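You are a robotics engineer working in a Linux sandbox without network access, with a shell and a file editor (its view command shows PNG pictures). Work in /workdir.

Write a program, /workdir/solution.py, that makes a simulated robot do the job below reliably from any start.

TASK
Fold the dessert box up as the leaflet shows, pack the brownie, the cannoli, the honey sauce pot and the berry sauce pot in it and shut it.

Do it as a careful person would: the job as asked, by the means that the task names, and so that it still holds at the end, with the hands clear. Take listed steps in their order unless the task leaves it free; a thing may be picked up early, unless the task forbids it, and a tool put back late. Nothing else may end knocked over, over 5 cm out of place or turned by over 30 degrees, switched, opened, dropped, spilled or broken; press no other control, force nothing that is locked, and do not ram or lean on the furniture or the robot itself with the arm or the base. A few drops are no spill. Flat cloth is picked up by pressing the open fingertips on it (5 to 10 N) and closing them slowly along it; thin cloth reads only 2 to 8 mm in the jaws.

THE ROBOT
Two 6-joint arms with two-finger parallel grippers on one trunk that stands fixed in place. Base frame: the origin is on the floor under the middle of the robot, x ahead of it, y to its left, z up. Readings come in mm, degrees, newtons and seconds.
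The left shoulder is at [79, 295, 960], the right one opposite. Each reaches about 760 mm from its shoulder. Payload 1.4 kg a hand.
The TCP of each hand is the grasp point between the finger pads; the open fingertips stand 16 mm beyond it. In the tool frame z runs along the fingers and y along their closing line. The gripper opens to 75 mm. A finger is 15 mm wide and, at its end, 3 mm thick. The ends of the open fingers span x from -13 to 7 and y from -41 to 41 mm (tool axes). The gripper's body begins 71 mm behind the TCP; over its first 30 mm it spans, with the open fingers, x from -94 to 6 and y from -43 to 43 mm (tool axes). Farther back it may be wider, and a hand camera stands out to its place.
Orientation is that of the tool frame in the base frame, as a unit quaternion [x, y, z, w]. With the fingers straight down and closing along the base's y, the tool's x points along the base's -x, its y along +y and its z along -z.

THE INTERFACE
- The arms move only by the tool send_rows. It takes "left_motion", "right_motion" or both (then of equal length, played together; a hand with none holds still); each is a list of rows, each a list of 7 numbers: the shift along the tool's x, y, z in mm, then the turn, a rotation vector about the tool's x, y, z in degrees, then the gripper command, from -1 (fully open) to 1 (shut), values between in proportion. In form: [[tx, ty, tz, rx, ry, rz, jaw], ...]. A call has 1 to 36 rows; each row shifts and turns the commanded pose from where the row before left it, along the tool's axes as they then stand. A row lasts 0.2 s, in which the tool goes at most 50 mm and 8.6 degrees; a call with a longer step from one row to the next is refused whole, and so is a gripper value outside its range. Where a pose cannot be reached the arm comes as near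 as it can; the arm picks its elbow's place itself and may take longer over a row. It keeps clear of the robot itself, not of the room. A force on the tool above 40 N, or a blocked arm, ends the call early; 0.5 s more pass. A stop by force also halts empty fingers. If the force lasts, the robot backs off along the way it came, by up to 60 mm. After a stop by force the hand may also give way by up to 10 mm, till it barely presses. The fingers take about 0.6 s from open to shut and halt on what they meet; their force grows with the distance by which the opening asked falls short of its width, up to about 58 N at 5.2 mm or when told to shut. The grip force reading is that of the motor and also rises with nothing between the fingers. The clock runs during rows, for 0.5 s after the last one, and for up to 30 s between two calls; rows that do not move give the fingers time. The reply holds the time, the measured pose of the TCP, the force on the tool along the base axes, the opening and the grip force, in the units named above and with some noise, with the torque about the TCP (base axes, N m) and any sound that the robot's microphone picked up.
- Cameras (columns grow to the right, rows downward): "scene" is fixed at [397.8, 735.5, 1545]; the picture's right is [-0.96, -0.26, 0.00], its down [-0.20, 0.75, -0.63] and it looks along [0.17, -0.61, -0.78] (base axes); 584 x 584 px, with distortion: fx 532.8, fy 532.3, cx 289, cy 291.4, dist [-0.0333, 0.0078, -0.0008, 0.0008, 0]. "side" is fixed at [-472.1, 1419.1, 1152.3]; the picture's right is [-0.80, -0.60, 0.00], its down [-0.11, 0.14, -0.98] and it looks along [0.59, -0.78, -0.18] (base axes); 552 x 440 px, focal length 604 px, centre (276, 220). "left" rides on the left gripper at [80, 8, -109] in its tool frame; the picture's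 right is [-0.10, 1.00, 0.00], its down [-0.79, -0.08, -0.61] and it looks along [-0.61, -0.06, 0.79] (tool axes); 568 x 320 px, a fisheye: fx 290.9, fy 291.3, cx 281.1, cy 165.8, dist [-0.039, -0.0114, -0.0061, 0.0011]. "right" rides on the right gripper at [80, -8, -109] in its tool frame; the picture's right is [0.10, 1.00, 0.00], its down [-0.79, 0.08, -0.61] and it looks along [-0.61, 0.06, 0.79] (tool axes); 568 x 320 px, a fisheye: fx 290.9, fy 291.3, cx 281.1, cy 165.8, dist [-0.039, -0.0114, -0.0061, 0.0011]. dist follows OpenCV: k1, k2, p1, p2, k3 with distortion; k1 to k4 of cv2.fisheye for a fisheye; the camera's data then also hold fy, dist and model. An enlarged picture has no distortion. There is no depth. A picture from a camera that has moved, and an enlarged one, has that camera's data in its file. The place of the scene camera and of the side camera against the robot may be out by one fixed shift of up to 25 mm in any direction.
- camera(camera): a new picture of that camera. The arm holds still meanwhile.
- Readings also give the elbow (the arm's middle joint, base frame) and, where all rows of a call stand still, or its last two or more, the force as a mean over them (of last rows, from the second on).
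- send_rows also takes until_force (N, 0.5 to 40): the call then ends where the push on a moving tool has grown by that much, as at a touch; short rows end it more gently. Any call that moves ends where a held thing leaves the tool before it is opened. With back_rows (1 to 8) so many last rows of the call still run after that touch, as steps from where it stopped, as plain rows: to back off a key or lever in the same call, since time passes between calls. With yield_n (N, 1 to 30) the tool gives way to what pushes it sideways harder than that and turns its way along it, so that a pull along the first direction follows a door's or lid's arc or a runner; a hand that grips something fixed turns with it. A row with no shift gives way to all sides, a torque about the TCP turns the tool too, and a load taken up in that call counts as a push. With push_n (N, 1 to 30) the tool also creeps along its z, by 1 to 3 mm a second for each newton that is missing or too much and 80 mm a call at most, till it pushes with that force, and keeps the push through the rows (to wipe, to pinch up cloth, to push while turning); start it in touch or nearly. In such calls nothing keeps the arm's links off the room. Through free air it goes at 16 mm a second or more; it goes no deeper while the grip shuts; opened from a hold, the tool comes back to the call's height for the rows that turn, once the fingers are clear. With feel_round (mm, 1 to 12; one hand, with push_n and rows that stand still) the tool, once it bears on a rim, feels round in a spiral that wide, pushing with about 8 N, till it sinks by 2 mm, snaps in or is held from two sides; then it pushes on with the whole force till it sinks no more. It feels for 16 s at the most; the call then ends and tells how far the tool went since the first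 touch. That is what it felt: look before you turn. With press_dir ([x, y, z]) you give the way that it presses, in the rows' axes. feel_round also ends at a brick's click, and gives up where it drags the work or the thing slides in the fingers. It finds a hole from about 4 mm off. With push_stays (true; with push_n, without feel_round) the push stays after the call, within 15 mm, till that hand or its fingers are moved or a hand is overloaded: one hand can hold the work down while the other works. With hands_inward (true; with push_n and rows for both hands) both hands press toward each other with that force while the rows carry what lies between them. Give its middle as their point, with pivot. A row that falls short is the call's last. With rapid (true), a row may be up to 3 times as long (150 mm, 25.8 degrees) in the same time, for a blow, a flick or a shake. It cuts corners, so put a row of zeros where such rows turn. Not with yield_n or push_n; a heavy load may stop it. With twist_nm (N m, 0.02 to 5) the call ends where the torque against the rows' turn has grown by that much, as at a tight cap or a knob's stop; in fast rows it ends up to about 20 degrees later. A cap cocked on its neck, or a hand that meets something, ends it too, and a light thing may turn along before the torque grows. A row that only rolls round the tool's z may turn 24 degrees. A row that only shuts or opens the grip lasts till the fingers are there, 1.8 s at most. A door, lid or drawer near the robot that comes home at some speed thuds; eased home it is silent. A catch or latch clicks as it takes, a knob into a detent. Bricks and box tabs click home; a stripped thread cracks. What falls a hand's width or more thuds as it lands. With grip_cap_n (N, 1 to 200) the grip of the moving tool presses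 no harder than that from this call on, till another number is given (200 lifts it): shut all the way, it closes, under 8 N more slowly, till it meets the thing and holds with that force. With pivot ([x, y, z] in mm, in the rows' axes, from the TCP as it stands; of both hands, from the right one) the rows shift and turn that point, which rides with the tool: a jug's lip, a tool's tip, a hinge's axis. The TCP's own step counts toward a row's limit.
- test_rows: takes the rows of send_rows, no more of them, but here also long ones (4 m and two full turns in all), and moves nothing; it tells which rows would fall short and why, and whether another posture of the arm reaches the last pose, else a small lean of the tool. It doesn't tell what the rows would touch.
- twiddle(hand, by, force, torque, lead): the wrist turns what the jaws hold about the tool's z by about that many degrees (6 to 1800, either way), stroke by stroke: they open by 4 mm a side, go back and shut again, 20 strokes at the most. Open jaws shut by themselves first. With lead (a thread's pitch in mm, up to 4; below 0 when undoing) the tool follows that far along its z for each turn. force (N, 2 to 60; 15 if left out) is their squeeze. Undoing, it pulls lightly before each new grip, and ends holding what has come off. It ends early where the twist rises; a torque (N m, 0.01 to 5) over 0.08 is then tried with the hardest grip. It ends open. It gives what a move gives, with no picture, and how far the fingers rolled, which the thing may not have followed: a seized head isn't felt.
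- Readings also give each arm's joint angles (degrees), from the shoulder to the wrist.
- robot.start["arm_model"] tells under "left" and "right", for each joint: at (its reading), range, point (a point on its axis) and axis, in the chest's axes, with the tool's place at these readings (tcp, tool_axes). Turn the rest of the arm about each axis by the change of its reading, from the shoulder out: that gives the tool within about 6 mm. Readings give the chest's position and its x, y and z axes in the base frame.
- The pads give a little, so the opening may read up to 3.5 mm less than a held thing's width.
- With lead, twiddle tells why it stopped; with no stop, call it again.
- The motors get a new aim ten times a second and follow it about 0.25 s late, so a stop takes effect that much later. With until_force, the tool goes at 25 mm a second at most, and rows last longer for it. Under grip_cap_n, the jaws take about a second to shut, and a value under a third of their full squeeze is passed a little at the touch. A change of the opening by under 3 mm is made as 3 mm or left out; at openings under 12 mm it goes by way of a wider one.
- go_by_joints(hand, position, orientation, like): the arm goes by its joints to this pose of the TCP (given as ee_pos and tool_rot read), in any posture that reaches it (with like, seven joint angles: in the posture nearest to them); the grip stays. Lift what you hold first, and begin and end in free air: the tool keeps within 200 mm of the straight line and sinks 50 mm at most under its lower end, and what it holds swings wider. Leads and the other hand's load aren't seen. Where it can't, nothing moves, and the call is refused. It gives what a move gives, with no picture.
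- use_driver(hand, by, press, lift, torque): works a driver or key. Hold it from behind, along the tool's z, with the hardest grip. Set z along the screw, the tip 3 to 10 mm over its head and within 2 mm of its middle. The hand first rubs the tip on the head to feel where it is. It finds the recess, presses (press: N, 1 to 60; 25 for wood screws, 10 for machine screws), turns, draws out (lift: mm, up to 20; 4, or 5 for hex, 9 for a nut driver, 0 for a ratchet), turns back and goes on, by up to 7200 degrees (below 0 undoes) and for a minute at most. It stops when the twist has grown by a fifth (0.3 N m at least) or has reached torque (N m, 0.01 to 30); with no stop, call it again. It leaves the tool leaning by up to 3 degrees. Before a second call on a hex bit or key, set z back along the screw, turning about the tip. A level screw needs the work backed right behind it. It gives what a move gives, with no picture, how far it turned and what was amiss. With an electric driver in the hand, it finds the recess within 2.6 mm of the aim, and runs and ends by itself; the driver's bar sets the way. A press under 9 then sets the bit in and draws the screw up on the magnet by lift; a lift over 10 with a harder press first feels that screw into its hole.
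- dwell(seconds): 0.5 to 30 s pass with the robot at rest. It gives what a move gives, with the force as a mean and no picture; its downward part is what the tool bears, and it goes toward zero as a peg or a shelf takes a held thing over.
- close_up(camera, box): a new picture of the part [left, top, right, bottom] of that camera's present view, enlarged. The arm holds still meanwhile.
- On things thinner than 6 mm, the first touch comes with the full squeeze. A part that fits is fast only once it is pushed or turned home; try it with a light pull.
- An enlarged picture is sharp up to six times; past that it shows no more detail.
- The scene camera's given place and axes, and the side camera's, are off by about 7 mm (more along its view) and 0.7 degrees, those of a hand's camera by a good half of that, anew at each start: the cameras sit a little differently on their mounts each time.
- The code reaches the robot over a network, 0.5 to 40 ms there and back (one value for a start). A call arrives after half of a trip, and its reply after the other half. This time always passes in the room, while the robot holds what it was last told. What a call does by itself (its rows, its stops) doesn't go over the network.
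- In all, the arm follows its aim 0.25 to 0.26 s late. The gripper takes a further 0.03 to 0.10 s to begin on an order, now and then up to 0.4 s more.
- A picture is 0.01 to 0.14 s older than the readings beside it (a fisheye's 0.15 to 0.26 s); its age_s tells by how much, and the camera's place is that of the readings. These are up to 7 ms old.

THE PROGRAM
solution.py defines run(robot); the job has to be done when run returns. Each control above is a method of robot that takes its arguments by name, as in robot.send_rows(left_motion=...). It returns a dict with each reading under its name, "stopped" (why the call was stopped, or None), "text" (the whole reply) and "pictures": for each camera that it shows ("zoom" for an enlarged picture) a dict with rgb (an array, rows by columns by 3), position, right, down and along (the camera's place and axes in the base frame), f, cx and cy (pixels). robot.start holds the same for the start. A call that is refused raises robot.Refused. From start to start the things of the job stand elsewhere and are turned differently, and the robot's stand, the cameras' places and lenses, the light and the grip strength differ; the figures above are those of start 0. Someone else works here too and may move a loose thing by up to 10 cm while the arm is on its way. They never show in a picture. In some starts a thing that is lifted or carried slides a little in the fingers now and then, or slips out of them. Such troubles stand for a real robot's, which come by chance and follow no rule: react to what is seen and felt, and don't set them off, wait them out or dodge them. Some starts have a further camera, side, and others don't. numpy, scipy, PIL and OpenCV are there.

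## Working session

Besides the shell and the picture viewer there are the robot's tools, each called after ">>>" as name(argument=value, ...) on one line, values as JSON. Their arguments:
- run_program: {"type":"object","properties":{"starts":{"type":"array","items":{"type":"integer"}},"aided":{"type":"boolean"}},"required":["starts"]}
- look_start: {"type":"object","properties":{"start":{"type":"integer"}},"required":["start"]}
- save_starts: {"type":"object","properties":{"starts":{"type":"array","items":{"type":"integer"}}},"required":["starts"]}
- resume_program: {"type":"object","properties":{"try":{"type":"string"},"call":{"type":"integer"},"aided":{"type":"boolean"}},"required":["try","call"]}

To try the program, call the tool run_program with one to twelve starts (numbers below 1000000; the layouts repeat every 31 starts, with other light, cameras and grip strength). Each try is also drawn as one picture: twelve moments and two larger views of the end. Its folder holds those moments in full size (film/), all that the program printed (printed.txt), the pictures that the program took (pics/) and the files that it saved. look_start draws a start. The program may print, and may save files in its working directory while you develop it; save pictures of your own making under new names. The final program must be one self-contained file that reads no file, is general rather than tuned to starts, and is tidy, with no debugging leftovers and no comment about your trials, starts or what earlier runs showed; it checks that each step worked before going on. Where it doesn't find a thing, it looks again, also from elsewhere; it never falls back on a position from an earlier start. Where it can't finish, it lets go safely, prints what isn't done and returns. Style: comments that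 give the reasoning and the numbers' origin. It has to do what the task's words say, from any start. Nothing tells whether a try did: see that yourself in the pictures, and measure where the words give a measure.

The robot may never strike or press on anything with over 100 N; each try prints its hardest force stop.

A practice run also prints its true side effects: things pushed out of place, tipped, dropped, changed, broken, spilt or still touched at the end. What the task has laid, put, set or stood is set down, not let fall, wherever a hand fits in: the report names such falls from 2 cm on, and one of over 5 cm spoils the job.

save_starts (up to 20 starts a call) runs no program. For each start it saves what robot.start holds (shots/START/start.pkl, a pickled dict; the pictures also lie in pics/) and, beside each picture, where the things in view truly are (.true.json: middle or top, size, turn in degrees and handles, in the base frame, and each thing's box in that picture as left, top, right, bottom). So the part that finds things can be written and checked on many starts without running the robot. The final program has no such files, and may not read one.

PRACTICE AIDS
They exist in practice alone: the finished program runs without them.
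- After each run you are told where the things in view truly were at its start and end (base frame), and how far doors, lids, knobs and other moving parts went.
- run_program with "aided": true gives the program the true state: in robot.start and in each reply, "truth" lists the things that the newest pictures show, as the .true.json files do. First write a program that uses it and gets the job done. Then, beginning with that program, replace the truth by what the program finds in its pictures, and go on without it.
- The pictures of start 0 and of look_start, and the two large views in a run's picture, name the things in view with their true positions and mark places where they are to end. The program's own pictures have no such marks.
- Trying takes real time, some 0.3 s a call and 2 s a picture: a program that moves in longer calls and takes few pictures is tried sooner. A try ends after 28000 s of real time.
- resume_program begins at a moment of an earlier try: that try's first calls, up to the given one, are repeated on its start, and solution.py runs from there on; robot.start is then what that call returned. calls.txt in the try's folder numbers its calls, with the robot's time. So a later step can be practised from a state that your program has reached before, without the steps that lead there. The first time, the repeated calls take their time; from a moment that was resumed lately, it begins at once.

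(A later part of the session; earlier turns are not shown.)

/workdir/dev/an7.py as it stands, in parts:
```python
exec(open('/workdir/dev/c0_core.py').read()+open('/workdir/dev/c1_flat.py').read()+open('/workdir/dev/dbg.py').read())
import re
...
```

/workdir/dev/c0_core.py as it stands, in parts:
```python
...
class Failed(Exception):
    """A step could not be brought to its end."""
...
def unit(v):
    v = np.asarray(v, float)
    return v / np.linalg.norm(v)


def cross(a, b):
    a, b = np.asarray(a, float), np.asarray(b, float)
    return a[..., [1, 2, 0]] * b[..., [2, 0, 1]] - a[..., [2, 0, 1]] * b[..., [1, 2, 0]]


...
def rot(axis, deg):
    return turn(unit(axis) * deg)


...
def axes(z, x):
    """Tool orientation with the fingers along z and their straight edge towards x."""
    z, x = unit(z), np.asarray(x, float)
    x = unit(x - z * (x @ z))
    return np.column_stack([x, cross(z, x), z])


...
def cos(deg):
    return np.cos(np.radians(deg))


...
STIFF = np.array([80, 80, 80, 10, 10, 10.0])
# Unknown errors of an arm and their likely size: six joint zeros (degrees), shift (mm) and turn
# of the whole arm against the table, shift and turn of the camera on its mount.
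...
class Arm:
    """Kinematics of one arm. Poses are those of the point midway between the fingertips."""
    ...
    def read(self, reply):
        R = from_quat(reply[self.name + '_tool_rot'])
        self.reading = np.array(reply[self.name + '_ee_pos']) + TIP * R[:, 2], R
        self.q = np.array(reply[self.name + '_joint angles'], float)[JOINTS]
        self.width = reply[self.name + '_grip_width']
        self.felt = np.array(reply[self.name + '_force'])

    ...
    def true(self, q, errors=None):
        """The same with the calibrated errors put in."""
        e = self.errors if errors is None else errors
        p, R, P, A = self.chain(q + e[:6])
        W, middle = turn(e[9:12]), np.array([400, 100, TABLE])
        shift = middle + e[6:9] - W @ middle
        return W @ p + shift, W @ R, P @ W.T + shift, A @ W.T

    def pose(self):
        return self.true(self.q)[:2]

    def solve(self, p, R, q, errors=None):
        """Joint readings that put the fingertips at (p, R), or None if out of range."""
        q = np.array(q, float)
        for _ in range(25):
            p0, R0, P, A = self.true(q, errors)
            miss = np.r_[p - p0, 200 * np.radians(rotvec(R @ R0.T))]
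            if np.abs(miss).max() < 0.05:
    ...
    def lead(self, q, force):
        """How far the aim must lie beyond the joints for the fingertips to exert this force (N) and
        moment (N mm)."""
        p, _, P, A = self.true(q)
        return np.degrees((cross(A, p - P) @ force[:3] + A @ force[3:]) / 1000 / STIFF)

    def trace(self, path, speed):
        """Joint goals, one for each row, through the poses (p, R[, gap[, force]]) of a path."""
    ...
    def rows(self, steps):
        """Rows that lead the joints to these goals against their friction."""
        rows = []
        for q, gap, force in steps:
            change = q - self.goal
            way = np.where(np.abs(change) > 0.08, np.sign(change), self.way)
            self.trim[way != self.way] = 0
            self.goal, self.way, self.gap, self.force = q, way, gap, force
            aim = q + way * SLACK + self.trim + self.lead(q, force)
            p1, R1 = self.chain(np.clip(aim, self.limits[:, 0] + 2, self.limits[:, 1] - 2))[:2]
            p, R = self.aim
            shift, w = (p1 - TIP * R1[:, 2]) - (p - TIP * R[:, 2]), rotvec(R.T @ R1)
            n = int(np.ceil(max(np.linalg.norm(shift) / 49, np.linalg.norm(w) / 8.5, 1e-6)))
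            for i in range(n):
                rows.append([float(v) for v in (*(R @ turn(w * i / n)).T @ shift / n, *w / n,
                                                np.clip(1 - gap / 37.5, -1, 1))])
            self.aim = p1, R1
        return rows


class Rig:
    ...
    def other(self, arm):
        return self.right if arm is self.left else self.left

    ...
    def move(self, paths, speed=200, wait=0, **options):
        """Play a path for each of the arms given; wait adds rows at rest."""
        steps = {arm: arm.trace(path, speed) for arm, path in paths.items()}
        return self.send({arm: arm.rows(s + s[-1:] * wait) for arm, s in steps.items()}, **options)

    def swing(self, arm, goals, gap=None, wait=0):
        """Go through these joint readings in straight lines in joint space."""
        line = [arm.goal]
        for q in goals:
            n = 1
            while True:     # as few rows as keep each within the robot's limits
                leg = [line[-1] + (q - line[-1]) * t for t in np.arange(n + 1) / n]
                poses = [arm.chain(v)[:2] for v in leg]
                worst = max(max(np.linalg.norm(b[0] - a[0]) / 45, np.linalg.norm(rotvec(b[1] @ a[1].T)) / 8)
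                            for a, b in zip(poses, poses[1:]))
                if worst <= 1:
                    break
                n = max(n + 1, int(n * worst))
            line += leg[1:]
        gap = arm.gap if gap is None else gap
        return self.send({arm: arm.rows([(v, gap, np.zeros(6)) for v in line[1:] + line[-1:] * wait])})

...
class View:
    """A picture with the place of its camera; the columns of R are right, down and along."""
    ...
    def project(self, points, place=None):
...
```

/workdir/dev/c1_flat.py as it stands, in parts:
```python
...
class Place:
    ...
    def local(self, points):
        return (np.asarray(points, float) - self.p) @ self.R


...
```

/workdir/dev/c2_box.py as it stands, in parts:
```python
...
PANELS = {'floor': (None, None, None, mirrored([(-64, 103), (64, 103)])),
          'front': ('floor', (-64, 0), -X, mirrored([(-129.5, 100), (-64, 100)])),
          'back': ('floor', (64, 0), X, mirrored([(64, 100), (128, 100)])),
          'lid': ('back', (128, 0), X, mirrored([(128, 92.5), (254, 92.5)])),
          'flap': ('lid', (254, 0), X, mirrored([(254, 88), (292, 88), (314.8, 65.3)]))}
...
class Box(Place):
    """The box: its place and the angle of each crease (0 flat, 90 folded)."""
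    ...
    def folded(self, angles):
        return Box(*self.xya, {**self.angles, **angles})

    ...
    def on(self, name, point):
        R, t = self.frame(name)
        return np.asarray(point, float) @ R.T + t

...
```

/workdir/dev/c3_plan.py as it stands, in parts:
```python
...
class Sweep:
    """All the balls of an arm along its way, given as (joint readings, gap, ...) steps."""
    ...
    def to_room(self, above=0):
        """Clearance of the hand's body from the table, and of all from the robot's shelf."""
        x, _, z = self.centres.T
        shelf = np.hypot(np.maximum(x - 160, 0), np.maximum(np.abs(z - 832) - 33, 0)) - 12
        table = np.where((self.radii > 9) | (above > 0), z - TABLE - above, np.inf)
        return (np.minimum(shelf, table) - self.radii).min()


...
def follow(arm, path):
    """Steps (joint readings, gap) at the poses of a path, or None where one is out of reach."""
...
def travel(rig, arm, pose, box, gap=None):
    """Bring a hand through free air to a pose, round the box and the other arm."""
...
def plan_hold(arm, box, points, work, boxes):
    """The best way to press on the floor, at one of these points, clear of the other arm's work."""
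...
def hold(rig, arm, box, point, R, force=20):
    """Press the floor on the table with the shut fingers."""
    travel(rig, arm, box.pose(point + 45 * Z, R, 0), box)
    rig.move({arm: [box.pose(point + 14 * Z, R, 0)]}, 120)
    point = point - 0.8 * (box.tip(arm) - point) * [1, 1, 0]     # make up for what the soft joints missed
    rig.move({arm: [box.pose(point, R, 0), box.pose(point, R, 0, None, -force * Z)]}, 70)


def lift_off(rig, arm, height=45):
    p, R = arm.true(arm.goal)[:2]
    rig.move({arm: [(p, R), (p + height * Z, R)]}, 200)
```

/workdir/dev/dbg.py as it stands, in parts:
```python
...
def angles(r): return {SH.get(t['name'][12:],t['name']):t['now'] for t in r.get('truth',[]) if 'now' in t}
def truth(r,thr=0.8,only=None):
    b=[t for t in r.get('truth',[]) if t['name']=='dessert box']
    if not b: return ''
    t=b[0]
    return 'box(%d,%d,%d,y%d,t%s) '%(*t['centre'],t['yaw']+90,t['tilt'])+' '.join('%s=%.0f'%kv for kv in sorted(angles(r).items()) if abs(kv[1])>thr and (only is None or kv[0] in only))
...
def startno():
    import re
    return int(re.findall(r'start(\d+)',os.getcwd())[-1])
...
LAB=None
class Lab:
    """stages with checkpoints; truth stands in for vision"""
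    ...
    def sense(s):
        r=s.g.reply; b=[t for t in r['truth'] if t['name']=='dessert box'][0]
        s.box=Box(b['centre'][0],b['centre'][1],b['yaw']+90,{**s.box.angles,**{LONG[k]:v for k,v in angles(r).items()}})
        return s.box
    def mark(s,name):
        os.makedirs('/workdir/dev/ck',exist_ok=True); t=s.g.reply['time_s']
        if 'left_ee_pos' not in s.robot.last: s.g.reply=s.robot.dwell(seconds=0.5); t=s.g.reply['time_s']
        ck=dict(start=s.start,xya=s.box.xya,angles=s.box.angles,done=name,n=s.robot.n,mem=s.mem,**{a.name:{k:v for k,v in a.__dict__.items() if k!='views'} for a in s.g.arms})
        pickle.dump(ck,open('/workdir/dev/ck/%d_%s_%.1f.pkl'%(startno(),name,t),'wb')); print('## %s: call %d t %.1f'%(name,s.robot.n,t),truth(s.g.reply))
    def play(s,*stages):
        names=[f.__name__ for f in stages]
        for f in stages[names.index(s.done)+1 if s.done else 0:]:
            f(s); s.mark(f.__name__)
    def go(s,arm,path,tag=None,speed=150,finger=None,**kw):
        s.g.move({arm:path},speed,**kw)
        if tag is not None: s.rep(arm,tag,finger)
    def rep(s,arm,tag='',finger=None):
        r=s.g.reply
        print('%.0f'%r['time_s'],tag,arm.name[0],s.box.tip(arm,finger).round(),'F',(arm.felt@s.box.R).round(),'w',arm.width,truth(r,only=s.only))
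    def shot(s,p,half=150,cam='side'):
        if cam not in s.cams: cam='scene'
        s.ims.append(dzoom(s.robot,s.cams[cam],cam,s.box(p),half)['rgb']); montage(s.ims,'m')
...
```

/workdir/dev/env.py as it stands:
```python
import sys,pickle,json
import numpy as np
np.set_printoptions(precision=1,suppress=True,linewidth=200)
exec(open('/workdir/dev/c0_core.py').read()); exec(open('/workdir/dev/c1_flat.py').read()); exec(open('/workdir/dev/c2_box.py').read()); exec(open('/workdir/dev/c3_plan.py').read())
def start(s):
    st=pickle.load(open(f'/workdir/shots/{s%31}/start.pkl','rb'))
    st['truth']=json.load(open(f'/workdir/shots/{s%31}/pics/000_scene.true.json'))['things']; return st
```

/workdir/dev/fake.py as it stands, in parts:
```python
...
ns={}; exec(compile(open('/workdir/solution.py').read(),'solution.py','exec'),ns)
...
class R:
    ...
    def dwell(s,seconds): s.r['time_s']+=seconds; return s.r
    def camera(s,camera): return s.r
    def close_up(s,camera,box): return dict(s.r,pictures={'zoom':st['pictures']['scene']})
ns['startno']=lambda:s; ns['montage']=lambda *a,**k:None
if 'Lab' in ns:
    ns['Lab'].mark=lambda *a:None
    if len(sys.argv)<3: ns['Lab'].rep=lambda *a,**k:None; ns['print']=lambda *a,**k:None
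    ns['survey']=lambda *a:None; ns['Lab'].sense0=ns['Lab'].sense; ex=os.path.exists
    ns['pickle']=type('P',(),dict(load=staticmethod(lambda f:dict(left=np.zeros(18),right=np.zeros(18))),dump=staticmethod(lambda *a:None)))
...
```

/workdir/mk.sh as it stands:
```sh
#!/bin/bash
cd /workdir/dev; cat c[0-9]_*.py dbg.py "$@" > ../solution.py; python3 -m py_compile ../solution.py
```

View /workdir/runs/021_start25/m.png

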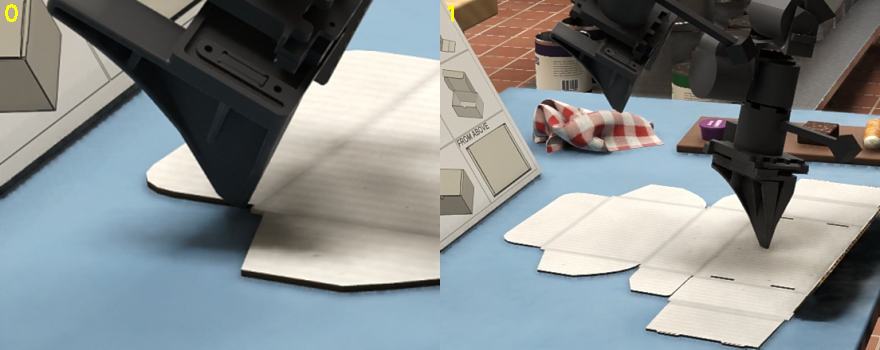

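```bash
cd /workdir/dev
python3 - <<'E'
s=open('/workdir/dev/c0_core.py').read()
s=s.replace('''    def pose(self):
        return self.true(self.q)[:2]
''','''    def pose(self):
        return self.true(self.q - FLEX * self.lead(self.q, self.force))[:2]

    def missing(self):
        """The further force that would bring the fingertips from where they are to their goal."""
        p, _, P, A = self.true(self.goal)
        J = cross(A, p - P).T
        return np.linalg.solve(J / (1000 * STIFF) @ J.T + 0.3 * np.eye(3), p - self.pose()[0])
''')
s=s.replace("self.trim + self.lead(q, force)","self.trim + (1 + FLEX) * self.lead(q, force)")
s=s.replace('''# Unknown errors of an arm''','''FLEX = 0.1      # the links give by this share more, which the motors' readings do not show
# Unknown errors of an arm''')
s=s.replace('''    def swing(self, arm''','''    def push(self, arm, paths, speed=100, most=26):
        """Play paths against a spring: each makes up for the force that the last one lacked."""
        extra = np.zeros(6)
        for path in paths:
            path = [(p, R, gap, force + extra) for p, R, gap, force in path]
            path = [(p, R, gap, force * min(1, most / (np.linalg.norm(force[:3]) + 1e-6))) for p, R, gap, force in path]
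            if not self.move({arm: path}, speed):
                return False
            extra[:3] += 0.7 * arm.missing()
            trace(arm, extra)
        return True

    def swing(self, arm''')
open('/workdir/dev/c0_core.py','w').write(s)
s=open('/workdir/dev/dbg.py').read()
s+='''def trace(arm,extra):
    L=LAB; print('%.0f'%L.g.reply['time_s'],'  push',L.box.local(arm.pose()[0]).round(),'e',((arm.pose()[0]-arm.true(arm.goal)[0])@L.box.R).round(),'f',(arm.force[:3]@L.box.R).round(),truth(L.g.reply,only=L.only))
def held(L,worker,path,boxes,points,H=20,first=True):
    g=L.g; holder=g.other(worker); steps=follow(worker,path); assert steps,'worker unreachable'
    work=Sweep(worker,steps); t=time.time(); sc,pt,R=plan_hold(holder,L.box,points,work,boxes)
    print('hold',round(sc),pt,(R[:,2]*100).round(),(R[:,0]*100).round(),'work room',round(work.room),round(work.to_room()),'t',round(time.time()-t,1))
    if sc<-15: raise Failed('no hold')
    if first: travel(g,worker,path[0],L.box)
    hold(g,holder,L.box,pt,R,H); L.rep(holder,'hold')
'''
s=s.replace("f(s); s.mark(f.__name__)","f(s); s.mark(f.__name__)")
open('/workdir/dev/dbg.py','w').write(s)
s=open('/workdir/dev/fake.py').read()
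s=s.replace("ns['Lab'].mark=lambda *a:None","ns['Lab'].mark=lambda *a:None; ns['trace']=lambda *a:None; ns['Arm'].missing=lambda s:np.zeros(3); ns['FAKE']=1; ns['STIFF']=ns['STIFF']*1e4")
s=s.replace("ns['Lab'].sense0=ns['Lab'].sense","s0=ns['Lab'].sense; ns['Lab'].sense=lambda L:s0(L) if not L.box.xya.any() else L.box")
open('/workdir/dev/fake.py','w').write(s)
E
cat > e10.py <<'E'
def front(L): L.box.angles['front']=50
def drag(L,to,y=60,lean=-20):
    g=L.g; l=g.left; b=L.box; R=rot(Y,lean)@axes(-Z,Y); pt=np.array([-64,y,2])+rot(Y,lean)@[0,0,8]
    g.move({l:[b.pose(pt,R,3,jaw=0)]},60,grip_cap_n=35,wait=1); b=L.sense()
    path=[Box(*(b.xya+t*(np.array(to)-b.xya))).pose(pt,R,3,jaw=0) for t in (0.25,0.5,0.75,1)]
    L.go(l,path,'drag',70,wait=1); L.box=Box(*to,b.angles); L.sense()
def move1(L):
    L.only=['F']; drag(L,(380,160,25) if startno()==21 else (370,110,25))
def over(L):
    g=L.g; l,r=g.arms; b=L.box; R=axes(-Z,Y); y=60
    def pose(a,f=None):
        f=max(0,a-45)/9 if f is None else f; rad=np.interp(a,[90,120],[40,48])
        p=np.array([-64,y,1.4])+rot(Y,a)@[-rad,0,-1.4]
        if a<90: p=np.array([-65.4-65*cos(a),y,40])
        return b.pose(p,R,30,-X,rot(Y,max(a,90))@[0,0,f])
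    g.move({l:[(*l.true(l.goal)[:2],40),pose(60,0)]},100)
    held(L,l,[pose(a) for a in (60,90,130,170)],[b.folded({'front':a}) for a in (60,130,170)],[(45,20),(45,0),(45,-30),(45,-60)],first=False)
    g.push(l,[[pose(a-10),pose(a)] for a in (95,115,135,150,165,178,178)])
    g.reply=L.robot.dwell(seconds=3); L.rep(l,'3s',-X)
    L.go(l,[pose(a,f) for a,f in ((150,5),(120,2),(95,0))]+[b.pose([-80,y,100],R,30,-X)],'rest',200); lift_off(g,r); L.box.angles['front']=90; L.sense()
def hook(L):
    g=L.g; l,r=g.arms; b=L.box; L.only=['B','lid','tuck','lw']
    n=unit([0.92,0.38,0]); R=rot(cross(Z,n),15)@axes(-Z,cross(Z,n))
    def state(a): return b.folded({'back':a,'lid':0.72*a})
    def pose(a,C=8,out=0,up=0,down=0):
        f=state(a); p=b.local(f.on('lid',[245,104,0]))+out*n+(up-np.interp(a,[8,40],[0,20]))*Z
        return b.pose(p,R,75,n,-C*n-down*Z+Z*np.interp(a,[0,20,50],[0,2,0]))
    held(L,l,[pose(0,0,12,45)]+[pose(a) for a in (0,20,40,58)],[state(a) for a in (0,30,58)],[(25,10),(20,-20),(10,-50)],22)
    g.move({l:[pose(0,0,12,12)]},120); L.rep(l,'above',n)
    L.go(l,[pose(0,0,12),pose(0,0,12,down=3),pose(0,8,down=3)],'in',40,n); L.shot([245,104,20],70)
    for a,C in ((6,8),(14,7),(25,5),(40,4),(58,4)):
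        L.go(l,[pose(a-4,C),pose(a,C)],'lift%d'%a,100,n)
    g.reply=L.robot.dwell(seconds=5); L.rep(l,'5s',n); L.shot([80,0,100],200)
    L.go(l,[pose(45,0),pose(35,0,20),pose(35,0,30,90)],'off',150,n); L.box=state(35); L.sense()
def run(robot):
    Lab(robot).play(front,move1,over,hook)
E
cd /workdir; ./mk.sh e10.py; for s in 21 25; do python3 dev/fake.py $s v 2>&1 | grep -v '^[0-9]' | tail; done
```

```text
  File "solution.py", line 818, in play
    f(s); s.mark(f.__name__)
    ~^^^
  File "solution.py", line 869, in hook
    held(L,l,[pose(0,0,12,45)]+[pose(a) for a in (0,20,40,58)],[state(a) for a in (0,30,58)],[(25,10),(20,-20),(10,-50)],22)
    ~~~~^^^^^^^^^^^^^^^^^^^^^^^^^^^^^^^^^^^^^^^^^^^^^^^^^^^^^^^^^^^^^^^^^^^^^^^^^^^^^^^^^^^^^^^^^^^^^^^^^^^^^^^^^^^^^^^^^^^^
  File "solution.py", line 836, in held
    g=L.g; holder=g.other(worker); steps=follow(worker,path); assert steps,'worker unreachable'
                                                                     ^^^^^
AssertionError: worker unreachable
  File "solution.py", line 818, in play
    f(s); s.mark(f.__name__)
    ~^^^
  File "solution.py", line 869, in hook
    held(L,l,[pose(0,0,12,45)]+[pose(a) for a in (0,20,40,58)],[state(a) for a in (0,30,58)],[(25,10),(20,-20),(10,-50)],22)
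    ~~~~^^^^^^^^^^^^^^^^^^^^^^^^^^^^^^^^^^^^^^^^^^^^^^^^^^^^^^^^^^^^^^^^^^^^^^^^^^^^^^^^^^^^^^^^^^^^^^^^^^^^^^^^^^^^^^^^^^^^
  File "solution.py", line 836, in held
    g=L.g; holder=g.other(worker); steps=follow(worker,path); assert steps,'worker unreachable'
                                                                     ^^^^^
AssertionError: worker unreachable
```

```bash
cd /workdir/dev; cat >> env.py <<'E'
_st=start(21); LA,RA=Arm('left',_st),Arm('right',_st)
def scan(arm,fn,xs=(340,380,420),ys=(50,180,310),yaws=range(-30,91,15)):
    """joint room (deg) for box poses; fn(box)->list of alternative paths"""
    print('yaw      ',*['%3d'%a for a in yaws])
    for x in xs:
        for y in ys:
            row=[]
            for a in yaws:
                best=None
                for path in fn(Box(x,y,a)):
                    st=follow(arm,path)
                    if st:
                        sw=Sweep(arm,st); v=min(sw.room,sw.to_room()+10); best=v if best is None else max(best,v)
                row.append('  .' if best is None else '%3d'%best)
            print('%3d %4d '%(x,y),*row)
E
cat > /tmp/a.py <<'E'
exec(open('/workdir/dev/env.py').read())
n=unit([0.92,0.38,0])
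for t in (0,12):
  def fn(b):
    R=rot(cross(Z,n),t)@axes(-Z,cross(Z,n))
    return [[b.pose([255,108,45],R,75,n)]+[b.pose(b.local(b.folded({'back':a,'lid':.72*a}).on('lid',[245,104,0]))-Z*min(a/2,20),R,75,n) for a in (0,20,40,58)]]
  print(t); scan(LA,fn,yaws=range(15,91,15))
E
python3 /tmp/a.py
```

```text
0
yaw        15  30  45  60  75  90
340   50   16  25  26  27  28  -9
340  180   23  28  28  29  29  -9
340  310   18  24  28  29  29  -9
380   50    .  19  24  25  26  22
380  180    .  21  27  28  28  22
380  310    .   0  22  27  28  22
420   50    .   .  19  22  24  24
420  180    .   .  22  25  27  28
420  310    .   .   .  23  26  27
12
yaw        15  30  45  60  75  90
340   50    .  17  25  31  33  -6
340  180    .  12  21  26  30  -6
340  310    .   .   9  19  24  -6
380   50    .   .  21  29  34  13
380  180    .   .  17  24  30  13
380  310    .   .   .  14  22  13
420   50    .   .  13  25  31  36
420  180    .   .   .  20  28  33
420  310    .   .   .   .  19  27
```

```bash
cd /workdir/dev; cat > /tmp/a.py <<'E'
exec(open('/workdir/dev/env.py').read())
ims=[]
for s in range(31):
    st=start(s); v=View(st['pictures']['scene'])
    xs=np.arange(900,100,-4.); ys=np.arange(800,-520,-4.)
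    P=np.stack([*np.meshgrid(xs,ys,indexing='ij'),np.full((len(xs),len(ys)),740.)],-1)
    px=v.project(P).astype(np.float32); im=cv2.remap(v.rgb,px[...,0],px[...,1],cv2.INTER_LINEAR)
    for y in (0,300,600): cv2.line(im,(int((800-y)/4),0),(int((800-y)/4),8),(255,255,0))
    cv2.putText(im,str(s),(2,195),0,0.5,(0,255,255),1); ims.append(im)
ims.append(0*ims[0])
cv2.imwrite('/tmp/top.png',np.vstack([np.hstack(ims[i:i+4]) for i in range(0,32,4)])[:,:,::-1])
E
python3 /tmp/a.py
```

```text
(no output)
```

View /tmp/top.png

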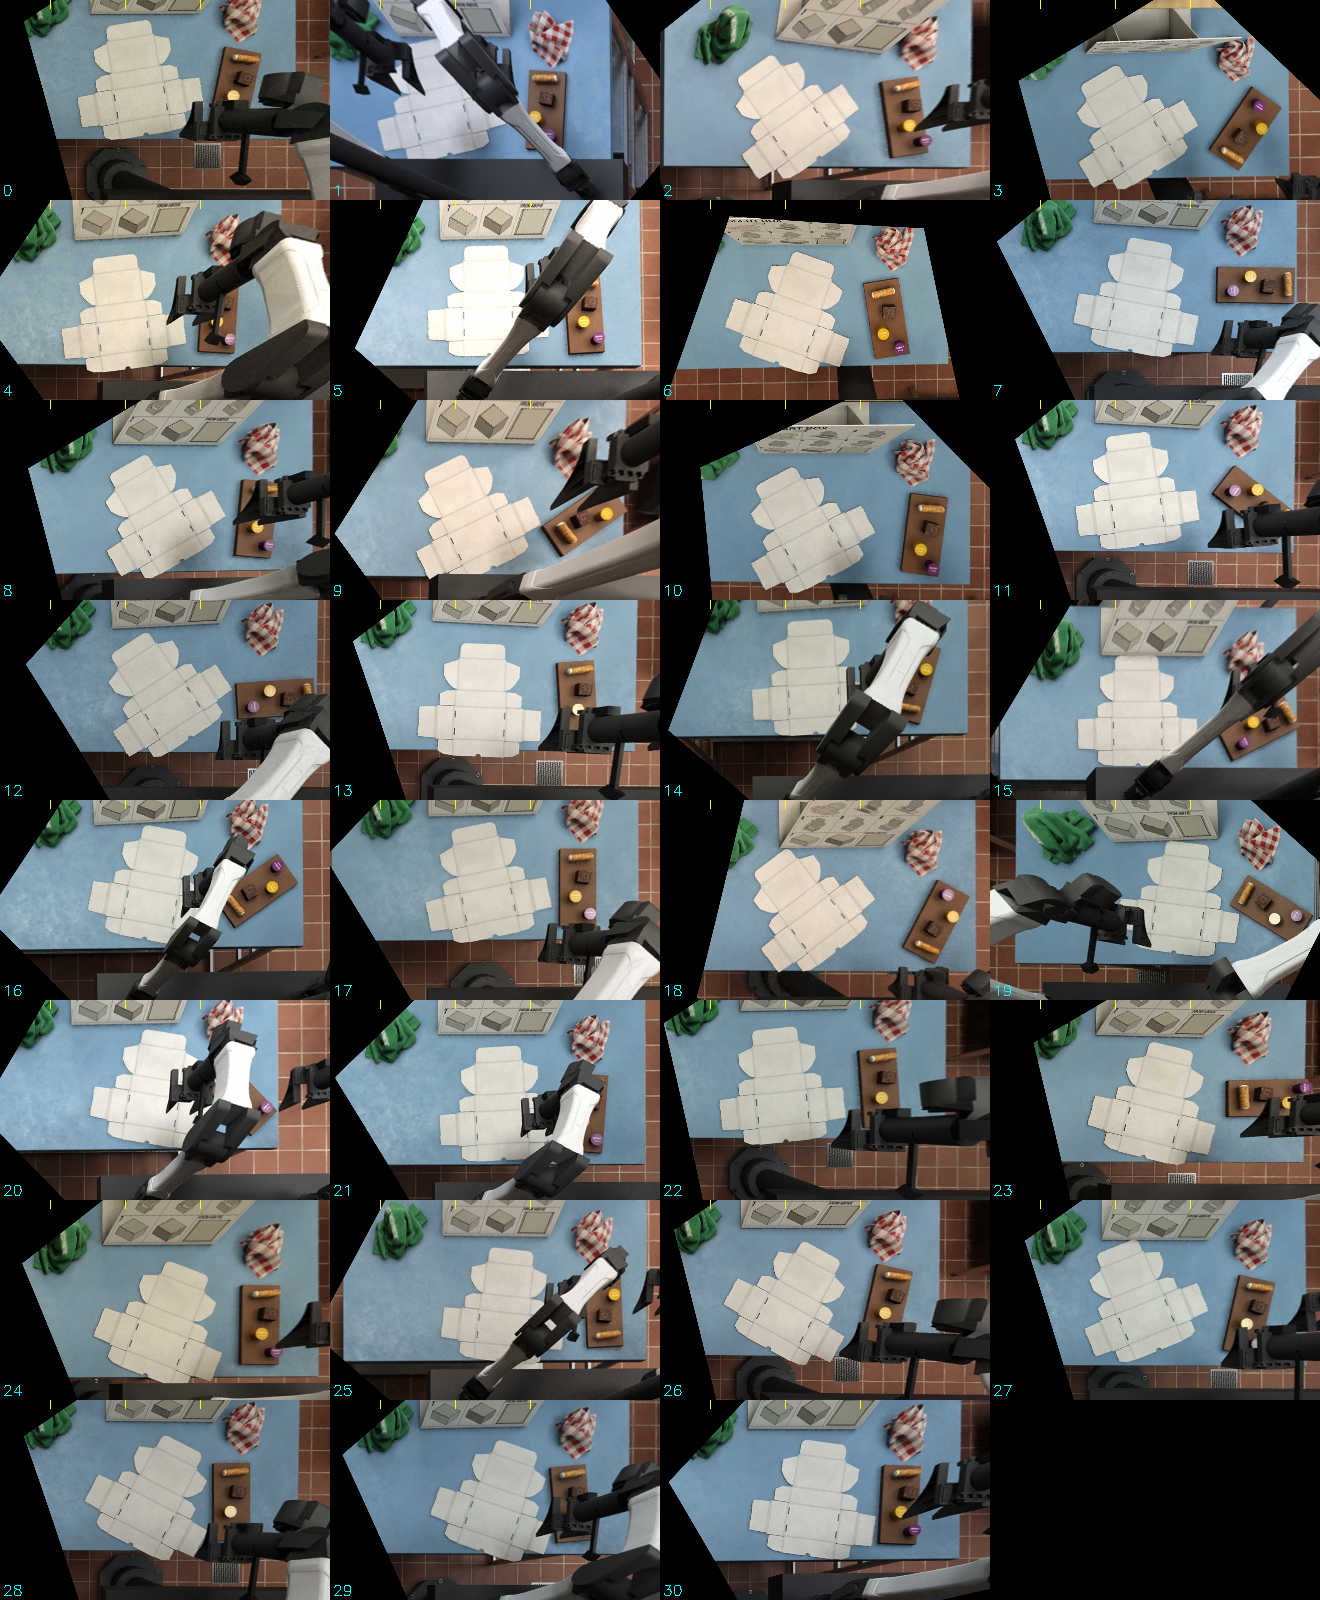

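```bash
cd /workdir; sed -i 's/drag(L,(380,160,25) if startno()==21 else (370,110,25))/drag(L,(390,150,75) if startno()==21 else (380,100,75))/; s/for t in (0.25,0.5,0.75,1)\]/for t in np.linspace(0,1,9)[1:]]/; s/rot(cross(Z,n),15)/rot(cross(Z,n),12)/' dev/e10.py; ./mk.sh e10.py; for s in 21 25; do python3 dev/fake.py $s v 2>&1 | grep -v '^[0-9]' | tail -5; done
```

```text
    ~~~~^^^^^^^^^^^^^^^^^^^^^^^^^^^^^^^^^^^^^^^^^^^^^^^^^^^^^^^^^^^^^^^^^^^^^^^^^^^^^^^^^^^^^^^^^^^^^^^^^^^^^^^^^^^^^^^^^^^^^^^^^^^^^^^^^^^^^
  File "solution.py", line 839, in held
    if sc<-15: raise Failed('no hold')
               ^^^^^^^^^^^^^^^^^^^^^^^
Failed: no hold
    ~~~~^^^^^^^^^^^^^^^^^^^^^^^^^^^^^^^^^^^^^^^^^^^^^^^^^^^^^^^^^^^^^^^^^^^^^^^^^^^^^^^^^^^^^^^^^^^^^^^^^^^^^^^^^^^^^^^^^^^^^^^^^^^^^^^^^^^^^
  File "solution.py", line 839, in held
    if sc<-15: raise Failed('no hold')
               ^^^^^^^^^^^^^^^^^^^^^^^
Failed: no hold
```

>>> resume_program(try="016_start21", call=21, aided=true)

```text
start 21: the program crashed; ended at 49 s after 3 calls; force stops 0; side effects: dessert box front is still touched; picture: runs/022_start21/film.png
truly, at the start (base frame, mm): dessert box middle [386.0, 152.0, 741.0], turned -87.0 degrees; brownie middle [471.0, -182.0, 762.0], turned -103.0 degrees; dessert box inside top [390.0, 152.0, 743.0], turned -87.0 degrees; cannoli middle [546.0, -178.0, 763.0], turned -91.0 degrees; honey sauce pot middle [399.0, -141.0, 762.0], turned -95.0 degrees; berry sauce pot middle [329.0, -190.0, 762.0], turned -95.0 degrees; dessert box front wall middle [290.0, 147.0, 741.0], turned to 0.0 degrees (shut 90.0, open 0.0); dessert box right front ear middle [297.0, 19.0, 741.0], turned to -0.0 degrees (shut 90.0, open 0.0); dessert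 box right outer wall middle [392.0, 16.0, 741.0], turned to 0.0 degrees (shut 90.0, open 0.0); dessert box left front ear middle [284.0, 276.0, 741.0], turned to -0.0 degrees (shut 90.0, open 0.0); dessert box left outer wall middle [379.0, 288.0, 741.0], turned to 0.0 degrees (shut 90.0, open 0.0); dessert box right wall top middle [394.0, -20.0, 741.0], turned to 0.0 degrees (shut 90.0, open 0.0); dessert box back wall middle [482.0, 157.0, 741.0], turned to -0.0 degrees (shut 90.0, open 0.0); dessert box left wall top middle [378.0, 324.0, 741.0], turned to 0.0 degrees (shut 90.0, open 0.0); dessert box right inner wall middle [396.0, -55.0, 741.0], turned to 0.0 degrees (shut 90.0, open 0.0); dessert box right back ear middle [487.0, 28.0, 741.0], turned to 0.0 degrees (shut 90.0, open 0.0)
truly, at the end (base frame, mm): dessert box middle [392.0, 152.0, 742.0], turned -15.0 degrees; brownie middle [471.0, -182.0, 762.0], turned -103.0 degrees; dessert box inside top [393.0, 156.0, 744.0], turned -15.0 degrees; cannoli middle [546.0, -179.0, 763.0], turned -91.0 degrees; honey sauce pot middle [399.0, -141.0, 762.0], turned -95.0 degrees; berry sauce pot middle [329.0, -191.0, 762.0], turned -95.0 degrees; dessert box front wall middle [369.0, 69.0, 767.0], turned to 46.1 degrees (shut 90.0, open 0.0); dessert box left front ear middle [245.0, 104.0, 766.0], turned to 0.0 degrees (shut 90.0, open 0.0); dessert box left outer wall middle [261.0, 188.0, 742.0], turned to -0.3 degrees (shut 90.0, open 0.0); dessert box left wall top middle [226.0, 198.0, 742.0], turned to -0.0 degrees (shut 90.0, open 0.0); dessert box left inner wall middle [192.0, 207.0, 742.0], turned to -0.0 degrees (shut 90.0, open 0.0); dessert box back wall middle [418.0, 245.0, 742.0], turned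 to 0.5 degrees (shut 90.0, open 0.0); dessert box right front ear middle [493.0, 35.0, 766.0], turned to 0.0 degrees (shut 90.0, open 0.0); dessert box left back ear middle [293.0, 278.0, 742.0], turned to 0.0 degrees (shut 90.0, open 0.0); dessert box right outer wall middle [523.0, 116.0, 742.0], turned to 0.4 degrees (shut 90.0, open 0.0); dessert box right wall top middle [557.0, 106.0, 743.0], turned to 0.0 degrees (shut 90.0, open 0.0)
truly, parts that move: dessert box front wall turns from 90 (shut) to 0 (open) degrees: 0 at the start, 0 to 83 on the way, 46.1 at the end; dessert box right front ear turns from 90 (shut) to 0 (open) degrees: -0 at the start, -0 to -0 on the way, 0 at the end; dessert box right outer wall turns from 90 (shut) to 0 (open) degrees: 0 at the start, 0 to 0.8 on the way, 0.4 at the end; dessert box left front ear turns from 90 (shut) to 0 (open) degrees: -0 at the start, -0 to -0 on the way, 0 at the end; dessert box left outer wall turns from 90 (shut) to 0 (open) degrees: 0 at the start, -0.3 to 0 on the way, -0.3 at the end; dessert box right wall top turns from 90 (shut) to 0 (open) degrees: 0 at the start, 0 to 0 on the way, 0 at the end; dessert box back wall turns from 90 (shut) to 0 (open) degrees: -0 at the start, -0.1 to 2.1 on the way, 0.5 at the end; dessert box left wall top turns from 90 (shut) to 0 (open) degrees: 0 at the start, 0 to 0 on the way, -0 at the end
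48 drag l [-71. -48.   8.] F [-4.  5.  2.] w 2.3 box(390,146,746,y75,t3) F=66
## move1: call 23 t 47.5 box(390,146,746,y75,t3) B=2 F=66
  !! 48.9 left hand out of reach, approached as far as the arm can: row 1 (row 1: the arm can't take that pose from this posture; short by 0.0 mm and 3.0 degrees)
hold -41 [45.  20.   2.8] [ 61. -20. -77.] [-31. -95.  -0.] work room 50 51 t 0.7
Traceback (most recent call last):
  File "solution.py", line 877, in run
    Lab(robot).play(front,move1,over,hook)
    ~~~~~~~~~~~~~~~^^^^^^^^^^^^^^^^^^^^^^^
  File "solution.py", line 818, in play
    f(s); s.mark(f.__name__)
    ~^^^
  File "solution.py", line 858, in over
    held(L,l,[pose(a) for a in (60,90,130,170)],[b.folded({'front':a}) for a in (60,130,170)],[(45,20),(45,0),(45,-30),(45,-60)],first=False)
    ~~~~^^^^^^^^^^^^^^^^^^^^^^^^^^^^^^^^^^^^^^^^^^^^^^^^^^^^^^^^^^^^^^^^^^^^^^^^^^^^^^^^^^^^^^^^^^^^^^^^^^^^^^^^^^^^^^^^^^^^^^^^^^^^^^^^^^^^^
  File "solution.py", line 839, in held
    if sc<-15: raise Failed('no hold')
               ^^^^^^^^^^^^^^^^^^^^^^^
<run_path>.Failed: no hold
```

```bash
cd /workdir; ls; ls dev
```

```text
__pycache__
dev
mk.sh
pics
runs
shots
solution.py
start0
an1.py
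an2.py
an3.py
an4.py
an5.py
an6.py
an7.py
base.py
c0_core.py
c1_flat.py
c2_box.py
c3_plan.py
cal14.pkl
cal17.pkl
cal19.pkl
cal21.pkl
cal25.pkl
ck
dbg.py
e1.py
e10.py
e2.py
e3.py
e4.py
e5.py
e6.py
e7.py
e8.py
e9.py
env.py
fake.py
fit19.pkl
fit25.pkl
kin.py
lock
rect.py
```

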